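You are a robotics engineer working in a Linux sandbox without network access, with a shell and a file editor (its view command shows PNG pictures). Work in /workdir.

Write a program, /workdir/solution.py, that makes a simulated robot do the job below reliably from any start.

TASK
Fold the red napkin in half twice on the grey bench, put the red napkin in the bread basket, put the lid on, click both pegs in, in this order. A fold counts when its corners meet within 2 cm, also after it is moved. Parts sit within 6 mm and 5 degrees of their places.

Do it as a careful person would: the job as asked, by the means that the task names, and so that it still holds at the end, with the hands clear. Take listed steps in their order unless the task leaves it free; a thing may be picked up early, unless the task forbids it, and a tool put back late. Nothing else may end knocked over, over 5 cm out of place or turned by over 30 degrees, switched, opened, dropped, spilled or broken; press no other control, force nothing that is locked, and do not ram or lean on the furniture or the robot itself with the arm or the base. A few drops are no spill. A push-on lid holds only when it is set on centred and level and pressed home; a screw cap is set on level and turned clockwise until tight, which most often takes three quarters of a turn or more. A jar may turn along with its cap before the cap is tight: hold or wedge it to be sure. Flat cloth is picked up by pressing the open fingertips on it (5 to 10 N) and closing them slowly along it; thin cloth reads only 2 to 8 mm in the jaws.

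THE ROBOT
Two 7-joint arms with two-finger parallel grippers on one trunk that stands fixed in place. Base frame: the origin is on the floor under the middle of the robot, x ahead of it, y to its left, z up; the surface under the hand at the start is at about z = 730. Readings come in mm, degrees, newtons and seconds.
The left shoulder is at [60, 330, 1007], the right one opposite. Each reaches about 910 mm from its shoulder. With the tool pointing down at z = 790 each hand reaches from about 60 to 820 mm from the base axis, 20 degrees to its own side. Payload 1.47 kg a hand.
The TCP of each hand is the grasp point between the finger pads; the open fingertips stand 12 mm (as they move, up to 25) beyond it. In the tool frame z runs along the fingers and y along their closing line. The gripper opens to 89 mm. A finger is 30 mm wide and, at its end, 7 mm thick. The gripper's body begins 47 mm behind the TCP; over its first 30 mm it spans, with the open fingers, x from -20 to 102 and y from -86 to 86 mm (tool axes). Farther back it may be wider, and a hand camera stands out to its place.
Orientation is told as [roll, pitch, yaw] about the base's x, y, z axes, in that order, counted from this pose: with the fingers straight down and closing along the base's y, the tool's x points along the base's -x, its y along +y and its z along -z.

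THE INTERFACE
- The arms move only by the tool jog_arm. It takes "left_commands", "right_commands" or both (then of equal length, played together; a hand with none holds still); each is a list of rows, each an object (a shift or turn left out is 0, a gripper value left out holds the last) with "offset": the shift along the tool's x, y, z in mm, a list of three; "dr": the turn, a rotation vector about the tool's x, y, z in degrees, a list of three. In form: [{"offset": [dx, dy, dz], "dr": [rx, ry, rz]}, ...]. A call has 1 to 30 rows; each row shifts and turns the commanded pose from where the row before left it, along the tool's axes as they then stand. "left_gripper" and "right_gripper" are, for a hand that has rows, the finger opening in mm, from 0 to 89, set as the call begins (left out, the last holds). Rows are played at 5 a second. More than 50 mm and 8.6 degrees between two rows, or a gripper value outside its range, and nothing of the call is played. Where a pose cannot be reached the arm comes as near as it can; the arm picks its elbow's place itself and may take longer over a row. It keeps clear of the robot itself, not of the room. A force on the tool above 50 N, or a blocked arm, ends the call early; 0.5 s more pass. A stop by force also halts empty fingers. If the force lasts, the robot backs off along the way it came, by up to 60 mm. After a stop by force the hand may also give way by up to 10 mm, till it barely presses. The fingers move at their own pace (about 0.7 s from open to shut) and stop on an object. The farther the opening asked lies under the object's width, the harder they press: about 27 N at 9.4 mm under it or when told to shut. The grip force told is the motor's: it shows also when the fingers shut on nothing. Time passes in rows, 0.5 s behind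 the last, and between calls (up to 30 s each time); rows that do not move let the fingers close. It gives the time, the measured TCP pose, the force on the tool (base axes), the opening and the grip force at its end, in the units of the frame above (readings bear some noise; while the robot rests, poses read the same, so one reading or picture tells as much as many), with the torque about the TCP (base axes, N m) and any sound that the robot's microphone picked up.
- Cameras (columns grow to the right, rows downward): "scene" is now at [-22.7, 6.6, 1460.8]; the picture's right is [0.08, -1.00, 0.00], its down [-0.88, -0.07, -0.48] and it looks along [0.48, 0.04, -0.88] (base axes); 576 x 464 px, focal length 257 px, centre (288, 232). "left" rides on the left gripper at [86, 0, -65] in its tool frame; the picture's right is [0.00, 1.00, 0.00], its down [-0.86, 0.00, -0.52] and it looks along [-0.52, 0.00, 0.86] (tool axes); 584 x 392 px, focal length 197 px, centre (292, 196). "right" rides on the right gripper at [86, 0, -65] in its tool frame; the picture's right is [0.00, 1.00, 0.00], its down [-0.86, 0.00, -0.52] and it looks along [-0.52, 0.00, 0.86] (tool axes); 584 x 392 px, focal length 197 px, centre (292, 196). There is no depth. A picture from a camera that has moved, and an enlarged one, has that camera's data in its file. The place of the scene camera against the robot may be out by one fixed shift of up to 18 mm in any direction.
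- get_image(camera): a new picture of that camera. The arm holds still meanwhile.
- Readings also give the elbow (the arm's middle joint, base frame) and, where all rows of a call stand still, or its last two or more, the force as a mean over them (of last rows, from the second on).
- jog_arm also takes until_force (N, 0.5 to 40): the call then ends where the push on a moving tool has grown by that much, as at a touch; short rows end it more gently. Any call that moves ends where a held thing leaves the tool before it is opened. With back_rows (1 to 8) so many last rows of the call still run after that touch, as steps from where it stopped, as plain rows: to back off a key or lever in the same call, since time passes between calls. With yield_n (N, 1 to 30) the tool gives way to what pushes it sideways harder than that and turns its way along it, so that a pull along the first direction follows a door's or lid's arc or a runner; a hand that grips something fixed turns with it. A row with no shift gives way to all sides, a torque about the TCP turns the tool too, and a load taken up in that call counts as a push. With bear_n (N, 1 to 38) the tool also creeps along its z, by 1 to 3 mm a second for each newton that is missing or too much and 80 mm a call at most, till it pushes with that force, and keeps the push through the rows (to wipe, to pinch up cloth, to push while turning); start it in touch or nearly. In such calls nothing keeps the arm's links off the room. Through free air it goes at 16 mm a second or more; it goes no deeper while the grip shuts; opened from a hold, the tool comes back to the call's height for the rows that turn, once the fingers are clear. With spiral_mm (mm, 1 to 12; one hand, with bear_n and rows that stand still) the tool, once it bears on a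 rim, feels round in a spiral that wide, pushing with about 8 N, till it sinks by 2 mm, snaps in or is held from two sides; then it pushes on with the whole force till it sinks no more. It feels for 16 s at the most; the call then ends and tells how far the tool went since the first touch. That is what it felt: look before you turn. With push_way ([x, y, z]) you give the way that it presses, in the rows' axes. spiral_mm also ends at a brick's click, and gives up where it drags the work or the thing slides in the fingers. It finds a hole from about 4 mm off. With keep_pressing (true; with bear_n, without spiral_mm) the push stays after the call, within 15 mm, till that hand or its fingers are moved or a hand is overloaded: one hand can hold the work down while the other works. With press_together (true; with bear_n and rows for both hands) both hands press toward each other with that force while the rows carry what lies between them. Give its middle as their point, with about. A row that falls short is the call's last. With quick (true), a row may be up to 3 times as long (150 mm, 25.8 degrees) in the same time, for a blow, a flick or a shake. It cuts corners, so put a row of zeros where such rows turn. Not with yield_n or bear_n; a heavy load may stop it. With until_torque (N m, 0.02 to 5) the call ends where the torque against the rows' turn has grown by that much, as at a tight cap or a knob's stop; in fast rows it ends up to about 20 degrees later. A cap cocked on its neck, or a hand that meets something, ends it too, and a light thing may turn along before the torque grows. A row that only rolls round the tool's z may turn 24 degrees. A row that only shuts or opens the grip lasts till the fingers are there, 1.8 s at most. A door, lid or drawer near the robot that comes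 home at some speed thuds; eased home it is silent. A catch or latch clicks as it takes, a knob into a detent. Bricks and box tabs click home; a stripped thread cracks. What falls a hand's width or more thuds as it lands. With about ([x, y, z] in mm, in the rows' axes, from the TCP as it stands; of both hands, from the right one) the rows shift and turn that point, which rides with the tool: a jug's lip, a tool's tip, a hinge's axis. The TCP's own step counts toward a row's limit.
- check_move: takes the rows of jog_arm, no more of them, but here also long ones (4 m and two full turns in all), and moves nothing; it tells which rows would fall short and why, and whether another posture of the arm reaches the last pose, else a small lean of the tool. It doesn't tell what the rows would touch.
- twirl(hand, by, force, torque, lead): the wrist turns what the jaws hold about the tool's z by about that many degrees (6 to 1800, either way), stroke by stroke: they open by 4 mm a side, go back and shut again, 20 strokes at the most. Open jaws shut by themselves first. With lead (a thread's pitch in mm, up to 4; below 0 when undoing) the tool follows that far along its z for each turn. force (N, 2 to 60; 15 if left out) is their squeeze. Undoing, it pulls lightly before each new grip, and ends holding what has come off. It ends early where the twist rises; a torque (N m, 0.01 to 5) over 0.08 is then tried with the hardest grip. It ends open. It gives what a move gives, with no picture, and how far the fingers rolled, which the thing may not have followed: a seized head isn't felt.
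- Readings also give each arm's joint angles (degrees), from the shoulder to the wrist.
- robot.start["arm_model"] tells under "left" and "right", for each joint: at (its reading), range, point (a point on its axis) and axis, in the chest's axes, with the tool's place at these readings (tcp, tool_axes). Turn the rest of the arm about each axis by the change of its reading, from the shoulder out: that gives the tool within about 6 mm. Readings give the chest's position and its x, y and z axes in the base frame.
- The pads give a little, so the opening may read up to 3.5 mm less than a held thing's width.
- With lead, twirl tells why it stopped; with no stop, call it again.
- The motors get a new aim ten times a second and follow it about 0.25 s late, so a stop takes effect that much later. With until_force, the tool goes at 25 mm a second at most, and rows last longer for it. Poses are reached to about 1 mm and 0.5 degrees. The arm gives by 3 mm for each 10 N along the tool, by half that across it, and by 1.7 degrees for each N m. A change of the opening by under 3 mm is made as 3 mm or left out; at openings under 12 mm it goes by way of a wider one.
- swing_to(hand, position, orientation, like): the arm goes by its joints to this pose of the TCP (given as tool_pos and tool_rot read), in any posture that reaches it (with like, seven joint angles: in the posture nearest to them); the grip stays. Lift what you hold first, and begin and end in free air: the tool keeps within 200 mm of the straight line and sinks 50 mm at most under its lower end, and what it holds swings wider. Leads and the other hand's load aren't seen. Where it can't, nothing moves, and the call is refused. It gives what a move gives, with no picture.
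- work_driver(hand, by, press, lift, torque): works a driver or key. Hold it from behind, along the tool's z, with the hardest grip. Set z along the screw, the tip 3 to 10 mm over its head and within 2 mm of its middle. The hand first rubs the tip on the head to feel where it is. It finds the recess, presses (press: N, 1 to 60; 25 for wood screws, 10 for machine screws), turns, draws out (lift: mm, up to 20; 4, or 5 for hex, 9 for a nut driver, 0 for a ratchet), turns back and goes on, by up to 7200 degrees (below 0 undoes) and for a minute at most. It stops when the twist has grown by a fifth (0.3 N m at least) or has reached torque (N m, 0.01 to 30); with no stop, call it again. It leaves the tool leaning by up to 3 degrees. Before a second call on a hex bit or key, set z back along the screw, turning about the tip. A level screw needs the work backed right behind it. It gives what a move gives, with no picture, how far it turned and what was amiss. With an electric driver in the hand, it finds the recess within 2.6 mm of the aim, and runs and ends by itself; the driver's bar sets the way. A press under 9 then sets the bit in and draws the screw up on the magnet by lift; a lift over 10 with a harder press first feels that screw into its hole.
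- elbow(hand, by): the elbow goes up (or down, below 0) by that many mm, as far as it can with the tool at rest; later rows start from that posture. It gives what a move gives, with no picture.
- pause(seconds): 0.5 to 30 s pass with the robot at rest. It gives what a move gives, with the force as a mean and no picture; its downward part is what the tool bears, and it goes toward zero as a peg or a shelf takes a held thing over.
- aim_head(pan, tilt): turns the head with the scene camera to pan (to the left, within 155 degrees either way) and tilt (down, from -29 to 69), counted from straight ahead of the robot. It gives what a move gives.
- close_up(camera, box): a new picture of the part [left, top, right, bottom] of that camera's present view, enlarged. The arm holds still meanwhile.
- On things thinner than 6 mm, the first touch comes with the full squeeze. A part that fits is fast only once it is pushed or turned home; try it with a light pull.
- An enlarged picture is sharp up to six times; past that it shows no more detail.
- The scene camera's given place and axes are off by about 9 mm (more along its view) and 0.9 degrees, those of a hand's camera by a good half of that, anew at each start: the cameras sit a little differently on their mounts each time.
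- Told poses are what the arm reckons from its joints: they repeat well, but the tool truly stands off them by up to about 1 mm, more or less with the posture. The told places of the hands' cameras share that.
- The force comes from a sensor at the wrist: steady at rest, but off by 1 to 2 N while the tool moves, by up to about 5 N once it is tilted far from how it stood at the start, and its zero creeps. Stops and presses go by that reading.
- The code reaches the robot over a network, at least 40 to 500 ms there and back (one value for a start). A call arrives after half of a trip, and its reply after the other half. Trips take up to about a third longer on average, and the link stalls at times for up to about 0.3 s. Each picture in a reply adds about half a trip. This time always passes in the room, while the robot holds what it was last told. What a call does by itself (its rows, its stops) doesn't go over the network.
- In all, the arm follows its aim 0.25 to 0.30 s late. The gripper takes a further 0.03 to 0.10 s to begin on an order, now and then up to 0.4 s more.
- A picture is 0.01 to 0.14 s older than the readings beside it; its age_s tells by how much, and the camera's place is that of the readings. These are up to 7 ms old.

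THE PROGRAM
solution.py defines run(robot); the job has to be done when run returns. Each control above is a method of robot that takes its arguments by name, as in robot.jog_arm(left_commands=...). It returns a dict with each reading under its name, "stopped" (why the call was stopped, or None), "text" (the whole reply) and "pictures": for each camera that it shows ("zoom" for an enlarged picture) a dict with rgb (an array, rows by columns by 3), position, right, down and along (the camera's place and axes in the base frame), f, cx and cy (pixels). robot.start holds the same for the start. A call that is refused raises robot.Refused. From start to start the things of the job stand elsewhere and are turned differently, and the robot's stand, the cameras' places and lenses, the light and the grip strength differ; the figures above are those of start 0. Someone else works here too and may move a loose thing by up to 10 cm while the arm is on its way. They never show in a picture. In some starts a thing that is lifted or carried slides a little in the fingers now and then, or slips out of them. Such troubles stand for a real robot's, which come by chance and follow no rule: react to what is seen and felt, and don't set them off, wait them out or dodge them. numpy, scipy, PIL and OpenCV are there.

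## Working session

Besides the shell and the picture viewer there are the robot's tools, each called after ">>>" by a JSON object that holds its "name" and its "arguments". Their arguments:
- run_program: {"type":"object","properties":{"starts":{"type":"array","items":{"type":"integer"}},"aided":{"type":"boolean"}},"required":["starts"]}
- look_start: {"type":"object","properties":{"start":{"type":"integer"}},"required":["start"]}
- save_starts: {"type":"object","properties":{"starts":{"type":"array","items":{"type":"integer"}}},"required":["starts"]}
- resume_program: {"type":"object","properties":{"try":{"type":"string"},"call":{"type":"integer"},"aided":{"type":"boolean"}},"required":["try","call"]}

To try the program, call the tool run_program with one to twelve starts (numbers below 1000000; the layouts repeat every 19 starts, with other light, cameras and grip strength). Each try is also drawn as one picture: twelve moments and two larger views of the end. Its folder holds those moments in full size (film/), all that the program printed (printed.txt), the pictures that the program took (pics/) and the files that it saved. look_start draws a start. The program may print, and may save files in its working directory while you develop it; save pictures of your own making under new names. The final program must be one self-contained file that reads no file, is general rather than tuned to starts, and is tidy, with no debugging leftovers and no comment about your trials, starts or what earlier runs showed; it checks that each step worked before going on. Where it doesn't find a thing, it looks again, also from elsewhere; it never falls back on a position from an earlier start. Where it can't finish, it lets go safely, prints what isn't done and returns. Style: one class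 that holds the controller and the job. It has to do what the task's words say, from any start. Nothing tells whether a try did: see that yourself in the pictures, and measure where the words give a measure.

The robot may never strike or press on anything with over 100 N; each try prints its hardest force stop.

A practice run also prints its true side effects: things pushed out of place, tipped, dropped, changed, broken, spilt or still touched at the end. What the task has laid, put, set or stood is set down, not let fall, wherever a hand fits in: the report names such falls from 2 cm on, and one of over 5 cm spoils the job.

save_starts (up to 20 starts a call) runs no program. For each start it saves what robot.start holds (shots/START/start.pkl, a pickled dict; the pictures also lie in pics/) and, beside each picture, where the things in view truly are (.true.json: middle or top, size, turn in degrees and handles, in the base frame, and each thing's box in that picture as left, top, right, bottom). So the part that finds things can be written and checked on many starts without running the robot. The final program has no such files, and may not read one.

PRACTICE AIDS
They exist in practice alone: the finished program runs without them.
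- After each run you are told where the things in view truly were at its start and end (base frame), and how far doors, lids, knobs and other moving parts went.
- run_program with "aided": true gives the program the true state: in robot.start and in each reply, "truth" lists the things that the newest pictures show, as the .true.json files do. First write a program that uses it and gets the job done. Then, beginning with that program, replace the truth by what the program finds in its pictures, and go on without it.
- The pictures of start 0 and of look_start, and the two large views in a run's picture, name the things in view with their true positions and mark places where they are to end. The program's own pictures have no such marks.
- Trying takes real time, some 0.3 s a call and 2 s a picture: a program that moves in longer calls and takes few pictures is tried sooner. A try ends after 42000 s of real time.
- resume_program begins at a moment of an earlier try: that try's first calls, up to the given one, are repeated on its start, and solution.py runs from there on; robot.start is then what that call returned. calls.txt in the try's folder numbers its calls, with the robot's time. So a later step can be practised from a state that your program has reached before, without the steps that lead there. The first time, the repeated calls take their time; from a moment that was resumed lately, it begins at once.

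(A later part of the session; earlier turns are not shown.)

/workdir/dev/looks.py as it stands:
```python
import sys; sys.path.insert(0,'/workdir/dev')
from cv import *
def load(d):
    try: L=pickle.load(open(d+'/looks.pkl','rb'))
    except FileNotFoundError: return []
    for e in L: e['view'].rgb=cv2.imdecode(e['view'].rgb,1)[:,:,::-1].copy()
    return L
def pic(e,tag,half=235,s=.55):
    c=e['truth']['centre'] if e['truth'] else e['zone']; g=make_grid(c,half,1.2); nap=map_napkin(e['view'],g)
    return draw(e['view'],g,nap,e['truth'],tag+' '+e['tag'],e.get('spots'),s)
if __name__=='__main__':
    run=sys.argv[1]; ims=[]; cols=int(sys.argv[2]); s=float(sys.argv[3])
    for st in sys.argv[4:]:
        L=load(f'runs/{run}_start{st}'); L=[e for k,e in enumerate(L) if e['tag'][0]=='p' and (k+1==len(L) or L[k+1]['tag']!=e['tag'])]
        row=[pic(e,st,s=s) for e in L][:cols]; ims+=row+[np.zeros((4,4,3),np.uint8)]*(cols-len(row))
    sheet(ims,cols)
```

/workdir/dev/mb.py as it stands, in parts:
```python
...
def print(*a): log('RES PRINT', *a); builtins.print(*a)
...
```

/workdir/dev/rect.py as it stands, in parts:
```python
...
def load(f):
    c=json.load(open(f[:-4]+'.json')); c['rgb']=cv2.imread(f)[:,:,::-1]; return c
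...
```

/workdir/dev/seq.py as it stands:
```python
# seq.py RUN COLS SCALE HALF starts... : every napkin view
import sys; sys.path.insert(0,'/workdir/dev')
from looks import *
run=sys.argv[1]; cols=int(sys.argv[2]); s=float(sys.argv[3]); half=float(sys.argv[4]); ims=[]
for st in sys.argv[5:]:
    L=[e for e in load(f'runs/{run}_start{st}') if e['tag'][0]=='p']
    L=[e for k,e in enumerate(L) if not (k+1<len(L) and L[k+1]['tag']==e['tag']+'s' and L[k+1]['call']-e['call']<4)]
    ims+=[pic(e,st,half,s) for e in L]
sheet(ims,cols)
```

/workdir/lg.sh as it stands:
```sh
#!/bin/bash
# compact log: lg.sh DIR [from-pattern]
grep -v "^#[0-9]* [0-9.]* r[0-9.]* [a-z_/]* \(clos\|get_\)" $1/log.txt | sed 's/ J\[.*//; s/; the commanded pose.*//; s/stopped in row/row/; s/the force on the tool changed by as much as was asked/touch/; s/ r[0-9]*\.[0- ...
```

```bash
cd /workdir; ls -d runs/*_start8 runs/*_start27 runs/*_start46 runs/*_start65 runs/*_start84 2>/dev/null | tr '\n' ' '; python3 dev/seq.py 129 5 .72 245 84; ./lg.sh runs/129_start84 260 | sed 's/F\[[^]]*\]//g' | head -60
```

```text
runs/026_start27 runs/040_start27 runs/041_start27 runs/048_start46 runs/058_start27 runs/089_start27 runs/099_start27 runs/116_start65 runs/129_start84 
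#5 3.8 recover/straighten left=8 l [ 380.8 329.3 1079.6] y-0  o88.8/0
#6 9.0 recover/straighten swin hand=left position=[380.0, 330.0, 1105.0] orientation=[0, 0, 200] like=[5, -10, 0, 120, 0, 70, 0] l [ 380.6 330.1 1080. ] y-160  o88.8/0
#7 11.1 recover/straighten right=4 r [ 380.4 -329.2 1079.6] y0  o88.8/0
#8 15.8 recover/straighten swin hand=right position=[380.0, -330.0, 1105.0] orientation=[0, 0, 160] like=[5, -10, 0, 120, 0, 70, 0] r [ 380.6 -330.2 1080.4] y160  o88.8/0
#9 19.0 recover/survey/travel left=13 right=13 l [ 440.6 539.9 1130.2] y-90  o88.8/0 r [ 440.2 -399.7 1129.2] y90  o88.8/0
#12 22.6 recover/survey/travel left=14 l [ 438.8 129.8 1128.7] y-90  o88.8/0
#14 25.7 note_weaves/locate/look/travel right=10 r [ 654.9 -365. 1046.2] y90 l[ -0. -13.]  o88.8/0
#16 28.9 note_weaves/locate/look/travel left=12 l [ 673.4 315.1 1017.7] y-90 l[ 0. 13.]  o88.8/0
#18 33.3 advance_napkin/view_napkin/travel left=15 right=15 l [ 489.8 -96.3 1108.8] y-90 l[16. 13.]  o88.8/0 r [ 400.2 -440.9 1010. ] y90  o88.8/0
RES p0s call 19 t 33 sides 128 66 242 161 diag 194 191 open 0.3 top 75.0
#20 37.0 clear_zone/examine/look/travel left=12 leftG=40.0 l [649. 13.3 851. ] y-90  o40.0/0
#22 39.8 clear_zone/move_peg/take_peg/travel left=10 leftG=38.0 l [655.5 104.5 760.4] y-145  o36.8/0
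#23 41.5 prepare_napkin/clear_zone/move_peg/take_peg left=5 until_force=8 l [656. 105.2 730.3] y-145  o36.8/0
#24 42.7 clear_zone/move_peg/take_peg/hold left=1 leftG=0.0 l [656. 105.2 730.4] y-145  o20.9/27
#25 49.1 prepare_napkin/clear_zone/move_peg/travel left=28 l [567.9 192.1 739.7] y45  o20.9/28
#26 50.7 advance_napkin/prepare_napkin/clear_zone/move_peg left=3 until_force=3 l [569.1 192.3 730.5] y45  o20.9/28 > row 3 (left hand): touch
#27 51.7 clear_zone/move_peg/let_go/hold left=1 leftG=38.0 l [569.1 192.3 730.5] y45  o37.9/0
#28 53.0 prepare_napkin/clear_zone/move_peg/let_go left=3 l [568.8 191.9 790.6] y45  o38.4/0
#29 55.8 advance_napkin/ease_arms/straighten left=10 l [ 380. 330.5 1079.8] y45  o38.4/0
#30 59.5 advance_napkin/ease_arms/straighten swin hand=left position=[380.0, 330.0, 1105.0] orientation=[0, 0, 200] like=[5, -10, 0, 120, 0, 70, 0] l [ 379.9 330.1 1080. ] y-160  o38.4/0
#31 63.0 advance_napkin/view_napkin/travel left=14 right=14 l [ 494.6 -94.2 1106.4] y-90 l[16. 13.]  o38.4/0 r [ 399.9 -439.4 1009.8] y90  o88.8/0
RES p0s call 32 t 63 sides 128 66 242 161 diag 194 191 open 0.3 top 75.0
RES holds {'left': 0, 'right': 0} -1 [(array([613., 30.]), 229, array([0., 0.])), (array([ 701., -164.]), 170, array([0., 0.]))]
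#33 68.8 spread/pinch/press/travel left=13 right=13 leftG=50.0 rightG=50.0 l [614.4 31.1 752.4] y-131  o50.0/0 r [ 701.1 -166.7 750.6] y170  o50.0/0
#34 71.1 prepare_napkin/spread/pinch/press left=4 right=4 until_force=8 l [613.2 30. 729.7] y-131  o50.0/0 r [ 701. -163.1 729.3] y170  o50.0/0
#35 72.1 spread/pinch/press/hold left=2 right=2 bear_n=8 l [614.9 28.7 727.9] y-131 l[ 1. -0.] [-0.09, 0.02, 0.01] o50.8/1 r [ 701.2 -162.2 728.6] y170 [0.15, 0.01, 0.01] o50.4/1
#36 73.7 prepare_napkin/spread/pinch/hold left=1 right=1 leftG=0.0 rightG=0.0 bear_n=8 l [615.6 27.1 730.6] y-131 l[ 1. -1.] [-0.06, -0.05, 0.01] o2.0/28 r [ 702.2 -160.4 731. ] y170 [0.1, 0.0, -0.02] o2.0/28
#37 74.6 advance_napkin/prepare_napkin/spread/pinch left=1 right=1 l [612.8 29.9 735.9] y-131  o2.0/28 r [ 699.6 -163.5 736.1] y170  o2.0/28
RES op [2.0, 2.0]
#38 79.0 advance_napkin/prepare_napkin/spread left=18 right=18 l [ 364.1 49.7 1115.6] y-90  o2.0/28 r [ 361.8 -162.7 1115. ] y90  o2.0/28
#39 81.9 advance_napkin/prepare_napkin/spread left=5 right=5 until_force=3.5 l [ 362.4 95. 1115.5] y-90  o2.0/28 r [ 363.4 -207.1 1114.4] y90  o2.0/28 > row 5 (left hand): touch
#40 86.1 advance_napkin/prepare_napkin/spread left=18 right=18 l [797.3 92.7 743.1] y-90 l[14. -5.]  o2.0/28 r [ 796.1 -207.8 741.6] y90 l[8. 1.]  o2.0/28
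#41 87.7 advance_napkin/prepare_napkin/spread/hold left=1 right=1 leftG=60.0 rightG=60.0 l [797.9 94.3 742.7] y-90 l[14. -4.]  o60.1/0 r [ 796.5 -208.7 742.7] y90 l[9. 1.]  o60.1/0
#42 89.4 advance_napkin/prepare_napkin/spread left=2 right=2 l [808.3 93.8 800.6] y-90 l[16. -5.]  o60.1/0 r [ 808.3 -206.3 800.6] y90 l[11. 1.]  o60.1/0
#43 93.0 advance_napkin/view_napkin/travel left=15 right=15 l [ 452.5 -121.2 1106.9] y-90 l[16. 13.]  o60.1/0 r [ 399.3 -440.6 1006.7] y90  o60.1/0
RES p1 call 44 t 93 sides 332 295 330 279 diag 449 427 open 0.87 top 22.0
#45 96.6 prepare_napkin/smooth/press/travel left=12 right=12 leftG=0.0 rightG=0.0 l [522.6 78.5 752.7] y-94  o0.0/22 r [ 505.5 -146.8 753.4] y86  o0.0/21
#46 98.0 advance_napkin/prepare_napkin/smooth/press left=4 right=4 until_force=4 l [523.5 79.1 732.2] y-94  o0.0/22 r [ 507. -149.3 732.2] y86  o0.0/21
#47 99.0 prepare_napkin/smooth/press/hold left=2 right=2 bear_n=4 l [524. 79. 730.7] y-94 [0.01, 0.06, 0.01] o0.0/22 r [ 507.1 -149.1 730.7] y86 [0.0, 0.03, -0.01] o0.0/21
#48 101.0 advance_napkin/prepare_napkin/smooth left=7 right=7 bear_n=4 l [448.2 67.4 730.7] y-94 [0.01, -0.02, 0.0] o0.0/22 r [ 442. -161. 730.8] y86 [0.02, 0.05, -0.01] o0.0/21
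#49 102.1 advance_napkin/prepare_napkin/smooth left=2 right=2 l [446.9 67.1 779.2] y-94  o0.0/22 r [ 440.2 -161.5 778.4] y86  o0.0/21
#50 105.3 advance_napkin/view_napkin/travel left=13 right=13 l [ 451.5 -120.8 1107. ] y-90 l[17. 13.]  o0.0/22 r [ 400.3 -440.6 1009.3] y90  o0.0/21
RES p1s call 51 t 105 sides 333 296 331 281 diag 448 431 open 0.87 top 22.0
RES holds {'left': 0, 'right': 0} 1 [(array([733., 96.]), 274, array([ 1., -0.])), (array([ 726., -198.]), 87, array([0., 0.]))]
#52 113.0 spread/pinch/press/travel left=14 right=14 leftG=50.0 rightG=50.0 l [732.3 97.7 751.9] y-85 l[ 1. -0.]  o50.0/0 r [ 725.4 -198.8 748.8] y88 l[-1. -0.]  o50.4/0
#53 114.7 prepare_napkin/spread/pinch/press left=4 right=4 until_force=8 l [732.7 95.9 730.4] y-86 l[ 1. -0.]  o50.0/0 r [ 727. -197.9 730.7] y87  o50.4/0
#54 115.6 spread/pinch/press/hold left=2 right=2 bear_n=8 l [733.3 96. 729.3] y-86 l[ 1. -0.] [0.05, 0.19, 0.0] o50.4/2 r [ 727.8 -197.9 729.2] y87 [-0.03, 0.16, -0.01] o50.8/1
#55 116.8 prepare_napkin/spread/pinch/hold left=1 right=1 leftG=0.0 rightG=0.0 bear_n=8 l [733.2 94.7 730.9] y-86 l[ 1. -0.] [0.07, 0.12, 0.03] o2.4/28 r [ 728.3 -197.1 731.6] y87 [-0.05, 0.12, -0.04] o11.2/28
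#56 117.6 advance_napkin/prepare_napkin/spread/pinch left=1 right=1 l [732.9 95.7 735.8] y-86 l[ 1. -0.]  o2.4/28 r [ 727. -198.3 737.1] y87  o11.2/28
RES op [2.4, 11.2]
#57 122.6 advance_napkin/prepare_napkin/spread left=18 right=18 l [ 398.1 91. 1080. ] y-90  o2.4/28 r [ 398.3 -203.2 1077.6] y90  o11.2/28
#58 124.8 advance_napkin/prepare_napkin/spread/hold left=4 right=4 l [ 397. 91.2 1079.7] y-90  o2.4/28 r [ 396.9 -203.1 1078.9] y90  o11.2/28
#59 129.0 advance_napkin/prepare_napkin/spread left=17 right=17 l [799.2 90.6 746.8] y-90 l[15. -4.]  o2.4/28 r [ 797.7 -201.5 744.7] y90 l[9. 1.]  o3.2/28
#60 130.2 advance_napkin/prepare_napkin/spread/hold left=1 right=1 leftG=60.0 rightG=60.0 l [799. 90.4 746.3] y-90 l[15. -4.]  o60.3/0 r [ 797.9 -201.7 744.9] y90 l[9. 1.]  o59.6/0
#61 131.2 advance_napkin/prepare_napkin/spread left=2 right=2 l [808.6 90.4 800.2] y-90 l[16. -5.]  o60.3/0 r [ 808. -202.9 799.9] y90 l[11. 2.]  o59.6/0
#62 135.0 advance_napkin/view_napkin/travel left=16 right=16 l [ 451.1 -120.1 1104.9] y-90 l[17. 13.]  o60.3/0 r [ 400.1 -441.9 1008.2] y90  o59.6/0
RES p2 call 63 t 135 sides 340 285 329 276 diag 444 428 open 0.87 top 22.0
#64 139.6 prepare_napkin/smooth/press/travel left=12 right=12 leftG=0.0 rightG=0.0 l [545.1 74.6 755.1] y-92  o0.0/20 r [ 535.2 -161.5 752.9] y88  o0.0/23
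#65 141.1 advance_napkin/prepare_napkin/smooth/press left=4 right=4 until_force=4 l [545. 73.8 731.6] y-92  o0.0/20 r [ 535.2 -159.1 732. ] y88  o0.0/23
```

View /workdir/view/m.png

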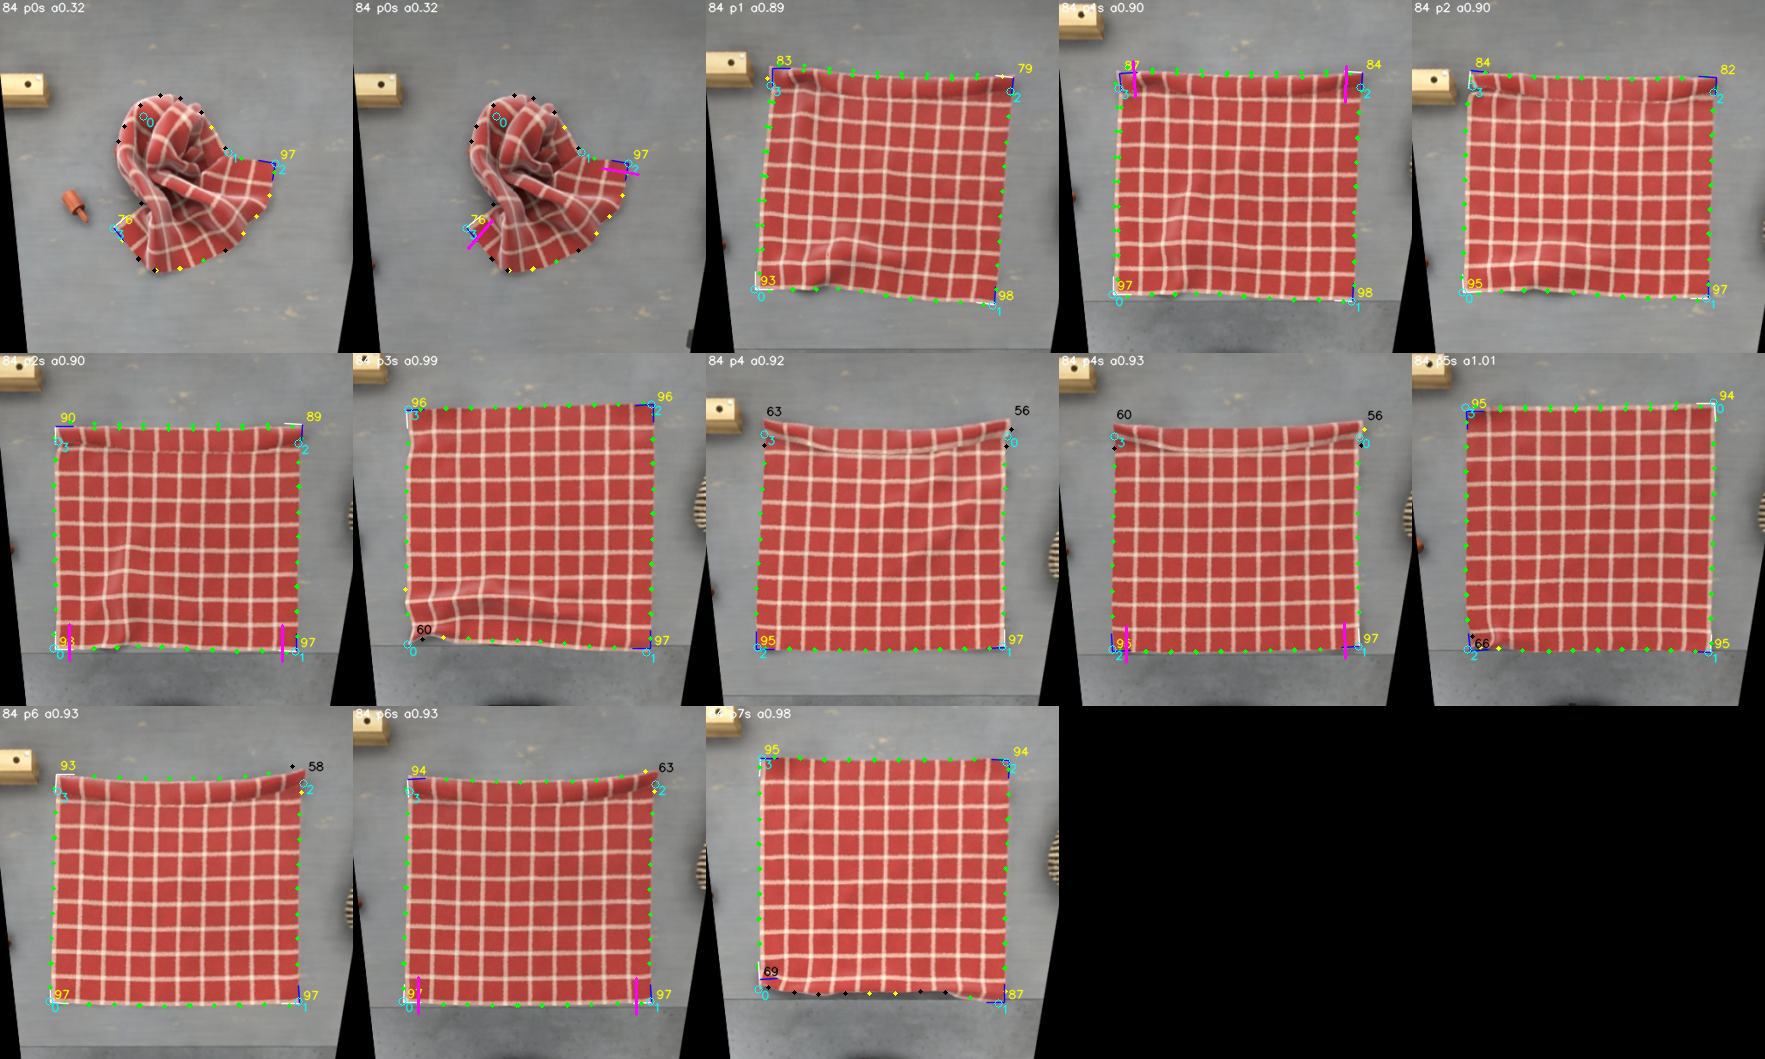

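```bash
cd /workdir; ./lg.sh runs/129_start84 260 | sed 's/F\[[^]]*\]//g' | awk '/RES p2s/{c++} c>=1' | head -48; python3 - <<'EOF'
import pickle,glob
for d in sorted(glob.glob('/workdir/runs/12[9]_*')+glob.glob('/workdir/runs/11[678]_*')):
    f=sorted(glob.glob(d+'/state_*.pkl'))
    if f:
        s=pickle.load(open(f[0],'rb')); n=int(d.split('start')[-1])
        print(n%19,n,'near %.0f'%(s['wall']-600),'zone',s['zone'][:2].round(),'basket',s['basket'].centre[:2].round(),round(s['basket'].yaw%180),'rack',s['rack'].centre[:2].round() if s['rack'] else None, 'lid',s['lid'].centre[:2].round())
EOF
```

```text
RES p2s call 70 t 149 sides 336 290 331 283 diag 444 435 open 0.88 top 22.0
RES holds {'left': 0, 'right': 0} -1 [(array([441., 100.]), 270, array([0., 0.])), (array([ 439., -196.]), 91, array([0., 0.]))]
#71 156.4 spread/pinch/press/travel left=11 right=11 leftG=50.0 rightG=50.0 l [440.1 99.3 751.6] y-90  o50.0/0 r [ 439.2 -196.3 750.4] y91  o50.0/0
#72 157.9 prepare_napkin/spread/pinch/press left=4 right=4 until_force=8 l [441.3 99.8 729.7] y-90  o50.0/0 r [ 440.2 -196.2 730.1] y91  o50.0/0
#73 158.9 spread/pinch/press/hold left=2 right=2 bear_n=8 l [444.3 99.7 727.4] y-90 l[1. 0.] [0.1, -0.2, 0.03] o51.2/2 r [ 442.5 -196.2 727.9] y91 l[1. 0.] [-0.07, -0.22, -0.05] o50.8/2
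#74 160.6 prepare_napkin/spread/pinch/hold left=1 right=1 leftG=0.0 rightG=0.0 bear_n=8 l [442.4 99. 730.7] y-90 [0.08, 0.01, 0.02] o2.0/28 r [ 443.4 -195.3 730.7] y91 l[1. 0.] [-0.05, -0.06, -0.02] o2.4/13
#75 161.4 advance_napkin/prepare_napkin/spread/pinch left=1 right=1 l [440.3 100.4 738.2] y-90  o2.0/28 r [ 439.4 -196.4 737.2] y91  o2.4/13
RES op [2.0, 2.4]
#76 165.6 advance_napkin/prepare_napkin/spread left=18 right=18 l [ 791. 91.8 1080.3] y-90 l[28. -9.]  o2.0/28 r [ 790.8 -202.9 1079.3] y90 l[24. 4.]  o2.4/14
#77 167.0 advance_napkin/prepare_napkin/spread/hold left=4 right=4 l [ 791.2 91.5 1079.6] y-90 l[28. -9.]  o2.0/28 r [ 790.9 -203.4 1079.5] y90 l[24. 4.]  o2.4/14
#78 170.6 advance_napkin/prepare_napkin/spread left=15 right=15 l [452.7 92.1 744.8] y-90  o2.0/28 r [ 450. -206.2 745.9] y90  o2.4/13
#79 171.9 advance_napkin/prepare_napkin/spread/hold left=1 right=1 leftG=60.0 rightG=60.0 l [452.4 92.7 744.4] y-90  o60.3/0 r [ 451.4 -206. 746.2] y90  o59.6/0
#80 173.1 advance_napkin/prepare_napkin/spread left=2 right=2 l [442.7 92.1 799.1] y-90  o60.3/0 r [ 442.6 -203.4 800.1] y90  o59.6/0
#81 176.1 advance_napkin/view_napkin/travel left=12 right=12 l [ 451.6 -120.5 1106.9] y-90 l[17. 13.]  o60.3/0 r [ 399.5 -440.4 1009.6] y90  o59.6/0
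RES p3 call 82 t 176 sides 332 341 334 322 diag 471 468 open 0.95 top 24.0
#83 178.2 advance_napkin/view_napkin/travel left=5 right=5 l [ 445.6 -125.5 1107.2] y-90 l[16. 13.]  o60.3/0 r [ 400.5 -440.4 1009.5] y90  o59.6/0
RES p3s call 84 t 178 sides 332 341 334 322 diag 471 468 open 0.95 top 24.0
MARK flat84 call 84 t 178.2
#85 181.4 advance_napkin/prepare_napkin/curl/travel left=11 l [545.6 -80.9 806.6] y-136 l[14. 14.]  o60.3/0
RES curl call 86 t 181 sides 332 341 334 322 diag 471 468 open 0.95 top 24.0
RES === curl c0 true 9 seen 9
RES FLIP
RES holds {'left': 0, 'right': 180} -1 [(array([744., 98.]), 179, array([ 3., -1.])), (array([445., 102.]), 179, array([0., 0.]))]
#87 186.2 spread/pinch/press/travel left=16 right=16 leftG=50.0 rightG=50.0 l [743.9 98.2 754.1] y179 l[ 3. -1.]  o50.4/0 r [446.5 103.3 754.7] y179  o50.4/0
#88 188.5 prepare_napkin/spread/pinch/press left=5 right=5 until_force=8 l [743.7 99. 730.6] y179 l[ 3. -1.]  o50.4/0 r [444.6 101.7 729.3] y179  o50.4/1
#89 189.5 spread/pinch/press/hold left=2 right=2 bear_n=8 l [744.7 98.4 728.6] y179 l[ 3. -1.] [0.04, 0.16, 0.0] o50.8/1 r [444.6 102.2 728.9] y179 [-0.26, -0.03, -0.05] o51.2/2
#90 191.1 prepare_napkin/spread/pinch/hold left=1 right=1 leftG=0.0 rightG=0.0 bear_n=8 l [745.3 96.4 730.8] y179 l[ 3. -1.] [-0.04, 0.17, 0.02] o2.0/26 r [446.5 102.3 730.9] y179 [-0.18, 0.02, -0.01] o2.0/26
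#91 191.8 advance_napkin/prepare_napkin/spread/pinch left=1 right=1 l [743.7 98.8 736.4] y179 l[ 3. -1.]  o2.0/26 r [444.4 101.8 738.2] y179  o2.0/26
RES op [2.0, 2.0]
#92 196.2 advance_napkin/prepare_napkin/spread left=18 right=18 l [ 398.9 91.6 1079.8] y-90  o2.0/26 r [ 397.7 -205.2 1080.4] y-90  o2.0/26
#93 197.6 advance_napkin/prepare_napkin/spread/hold left=4 right=4 l [ 398.9 91.5 1080.8] y-90  o2.0/26 r [ 398. -205.6 1079.9] y-90  o2.0/26 > heard: thud, thud
#94 201.7 advance_napkin/prepare_napkin/spread left=17 right=17 l [798.1 94.4 744.6] y-90 l[14. -5.]  o2.0/26 r [ 797.9 -204.9 745. ] y-90 l[9. 1.]  o2.0/26
#95 203.0 advance_napkin/prepare_napkin/spread/hold left=1 right=1 leftG=60.0 rightG=60.0 l [797.9 93.9 744.8] y-90 l[14. -5.]  o60.1/0 r [ 797.8 -205.1 745.5] y-90 l[9. 2.]  o60.1/0
#96 204.3 advance_napkin/prepare_napkin/spread left=2 right=2 l [807.6 94.1 800. ] y-90 l[16. -5.]  o60.1/0 r [ 808.6 -204.6 800.1] y-90 l[11. 2.]  o60.1/0
#97 209.9 ease_arms/make_room/rest/travel right=25 r [ 397.7 -438.6 1008.2] y90  o60.1/0
#98 213.7 advance_napkin/ease_arms/straighten left=16 l [ 380.3 329.9 1079.9] y-90  o60.1/0
#99 215.5 advance_napkin/ease_arms/straighten swin hand=left position=[380.0, 330.0, 1105.0] orientation=[0, 0, 200] like=[5, -10, 0, 120, 0, 70, 0] l [ 380.3 330.5 1080.3] y-160  o60.1/0
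#100 219.2 advance_napkin/view_napkin/travel left=15 right=15 l [ 452.6 -120.4 1105.8] y-90 l[16. 13.]  o60.1/0 r [ 400.6 -439.7 1009.1] y90  o60.1/0
RES p4 call 101 t 219 sides 291 339 292 335 diag 452 438 open 0.9 top 16.0
#102 222.8 prepare_napkin/smooth/press/travel left=11 right=11 leftG=0.0 rightG=0.0 l [503.3 67. 754.5] y-90  o0.0/21 r [ 502.6 -172.3 753.7] y90  o0.0/22
#103 224.3 advance_napkin/prepare_napkin/smooth/press left=4 right=4 until_force=4 l [503.9 67.7 732.3] y-90  o0.0/22 r [ 501.8 -173.4 731.9] y90  o0.0/22
#104 225.2 prepare_napkin/smooth/press/hold left=2 right=2 bear_n=4 l [504.7 67.7 730.6] y-90 [0.08, 0.0, 0.01] o0.0/22 r [ 502.3 -173.1 730.9] y90 [-0.03, -0.03, -0.03] o0.0/21
#105 227.0 advance_napkin/prepare_napkin/smooth left=6 right=6 bear_n=4 l [445.6 66.3 730.4] y-90 [0.07, 0.03, 0.01] o0.0/22 r [ 445. -173.8 730.8] y90 [-0.01, -0.08, -0.03] o0.0/22
#106 228.0 advance_napkin/prepare_napkin/smooth left=2 right=2 l [443.3 67.3 778.4] y-90  o0.0/21 r [ 442. -174.3 779.1] y90  o0.0/21
#107 231.2 advance_napkin/view_napkin/travel left=13 right=13 l [ 452.6 -119.8 1107.3] y-90 l[16. 13.]  o0.0/21 r [ 400.4 -440.5 1009.1] y90  o0.0/21
RES p4s call 108 t 231 sides 288 339 292 338 diag 450 441 open 0.9 top 17.0
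RES holds {'left': 0, 'right': 0} -1 [(array([440., 97.]), 269, array([0., 0.])), (array([ 445., -207.]), 93, array([0., 0.]))]
#109 236.0 spread/pinch/press/travel left=11 right=11 leftG=50.0 rightG=50.0 l [439.9 96. 751. ] y-91  o50.4/0 r [ 444.5 -205.4 751.1] y93  o50.0/0
16 54 near 273 zone [506.   2.] basket [ 501. -339.] 80 rack [652. 234.] lid [473. 365.]
17 55 near 175 zone [458.   0.] basket [ 363. -408.] 99 rack [554. 280.] lid [367. 447.]
18 56 near 271 zone [506. -18.] basket [ 505. -442.] 92 rack [649. 235.] lid [445. 371.]
1 58 near 221 zone [480.   0.] basket [ 463. -424.] 100 rack [600. 278.] lid [438. 479.]
2 59 near 273 zone [506.  -2.] basket [ 602. -345.] 116 rack [651. 234.] lid [457. 370.]
3 60 near 171 zone [456. -26.] basket [ 457. -442.] 44 rack [552. 235.] lid [377. 338.]
4 61 near 271 zone [506.  67.] basket [ 596. -228.] 178 rack [649. 284.] lid [470. 440.]
5 62 near 323 zone [532.  -7.] basket [ 655. -404.] 139 rack [701. 234.] lid [504. 380.]
6 63 near 171 zone [456.  75.] basket [ 445. -275.] 53 rack [552. 391.] lid [339. 451.]
7 64 near 221 zone [480.  47.] basket [ 569. -302.] 59 rack [601. 388.] lid [417. 485.]
8 65 near 427 zone [612. -60.] basket [ 654. -431.] 155 rack [798. 181.] lid [684. 366.]
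9 66 near 173 zone [456. 147.] basket [ 380. -207.] 81 rack [551. 391.] lid [396. 600.]
1 39 near 223 zone [482.   0.] basket [ 465. -425.] 99 rack [601. 282.] lid [439. 480.]
2 40 near 275 zone [508.  -2.] basket [ 604. -344.] 117 rack [651. 234.] lid [459. 370.]
3 41 near 173 zone [456. -26.] basket [ 458. -441.] 44 rack [553. 236.] lid [378. 339.]
5 43 near 323 zone [532.  -7.] basket [ 654. -401.] 139 rack [701. 234.] lid [504. 380.]
6 44 near 173 zone [456.  71.] basket [ 446. -279.] 53 rack [553. 388.] lid [339. 448.]
7 45 near 221 zone [480.  43.] basket [ 569. -304.] 59 rack [602. 386.] lid [417. 483.]
9 47 near 173 zone [456. 143.] basket [ 380. -209.] 81 rack [555. 390.] lid [398. 600.]
10 48 near 225 zone [482.   0.] basket [ 585. -373.] 155 rack [602. 284.] lid [424. 400.]
11 49 near 323 zone [532.  -9.] basket [ 632. -361.] 93 rack [699. 233.] lid [477. 360.]
13 51 near 175 zone [458.  48.] basket [ 409. -263.] 4 rack [554. 278.] lid [396. 504.]
10 67 near 221 zone [480.   0.] basket [ 584. -371.] 156 rack [600. 281.] lid [422. 400.]
11 68 near 321 zone [530.  -5.] basket [ 631. -358.] 93 rack [699. 236.] lid [510. 365.]
12 69 near 223 zone [482.  52.] basket [ 549. -290.] 135 rack [601. 283.] lid [550. 479.]
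13 70 near 173 zone [456.  50.] basket [ 407. -262.] 4 rack [553. 281.] lid [395. 504.]
14 71 near 173 zone [456. -65.] basket [ 364. -413.] 107 rack [553. 186.] lid [347. 305.]
15 72 near 271 zone [506. -21.] basket [ 622. -368.] 116 rack [649. 234.] lid [492. 342.]
16 73 near 271 zone [506.   2.] basket [ 499. -340.] 80 rack [651. 235.] lid [472. 366.]
17 74 near 171 zone [456.   0.] basket [ 362. -408.] 99 rack [551. 284.] lid [365. 447.]
18 75 near 273 zone [506. -18.] basket [ 506. -443.] 92 rack [651. 233.] lid [447. 371.]
1 77 near 223 zone [482.   0.] basket [ 464. -425.] 100 rack [601. 284.] lid [439. 481.]
2 78 near 275 zone [508.  -4.] basket [ 604. -345.] 117 rack [652. 234.] lid [459. 370.]
3 79 near 173 zone [456. -26.] basket [ 459. -444.] 44 rack [553. 235.] lid [378. 338.]
5 81 near 321 zone [530.  -7.] basket [ 653. -404.] 139 rack [699. 234.] lid [503. 380.]
6 82 near 175 zone [458.  71.] basket [ 449. -279.] 53 rack [555. 388.] lid [341. 449.]
7 83 near 221 zone [480.  47.] basket [ 568. -300.] 59 rack [600. 388.] lid [417. 484.]
8 84 near 423 zone [608. -56.] basket [ 651. -429.] 155 rack [796. 185.] lid [683. 368.]
9 85 near 173 zone [456. 143.] basket [ 380. -210.] 81 rack [552. 391.] lid [397. 600.]
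10 86 near 221 zone [480.   0.] basket [ 584. -372.] 155 rack [601. 280.] lid [422. 401.]
11 87 near 323 zone [532.  -9.] basket [ 631. -362.] 93 rack [700. 232.] lid [512. 360.]
12 88 near 221 zone [480.  52.] basket [ 550. -293.] 135 rack [601. 285.] lid [548. 480.]
13 89 near 173 zone [456.  50.] basket [ 408. -264.] 4 rack [553. 281.] lid [395. 504.]
14 90 near 173 zone [456. -65.] basket [ 364. -414.] 107 rack [553. 184.] lid [347. 305.]
```

```bash
cd /workdir; cat dev/looks.py | head -60; cat dev/seq.py; cat build.sh
```

```text
import sys; sys.path.insert(0,'/workdir/dev')
from cv import *
def load(d):
    try: L=pickle.load(open(d+'/looks.pkl','rb'))
    except FileNotFoundError: return []
    for e in L: e['view'].rgb=cv2.imdecode(e['view'].rgb,1)[:,:,::-1].copy()
    return L
def pic(e,tag,half=235,s=.55):
    c=e['truth']['centre'] if e['truth'] else e['zone']; g=make_grid(c,half,1.2); nap=map_napkin(e['view'],g)
    return draw(e['view'],g,nap,e['truth'],tag+' '+e['tag'],e.get('spots'),s)
if __name__=='__main__':
    run=sys.argv[1]; ims=[]; cols=int(sys.argv[2]); s=float(sys.argv[3])
    for st in sys.argv[4:]:
        L=load(f'runs/{run}_start{st}'); L=[e for k,e in enumerate(L) if e['tag'][0]=='p' and (k+1==len(L) or L[k+1]['tag']!=e['tag'])]
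        row=[pic(e,st,s=s) for e in L][:cols]; ims+=row+[np.zeros((4,4,3),np.uint8)]*(cols-len(row))
    sheet(ims,cols)
# seq.py RUN COLS SCALE HALF starts... : every napkin view
import sys; sys.path.insert(0,'/workdir/dev')
from looks import *
run=sys.argv[1]; cols=int(sys.argv[2]); s=float(sys.argv[3]); half=float(sys.argv[4]); ims=[]
for st in sys.argv[5:]:
    L=[e for e in load(f'runs/{run}_start{st}') if e['tag'][0]=='p']
    L=[e for k,e in enumerate(L) if not (k+1<len(L) and L[k+1]['tag']==e['tag']+'s' and L[k+1]['call']-e['call']<4)]
    ims+=[pic(e,st,half,s) for e in L]
sheet(ims,cols)
#!/bin/sh
cd /workdir; cat src/*.py dev/debug.py "$@" > solution.py; python3 -c "import ast;ast.parse(open('solution.py').read())"
```

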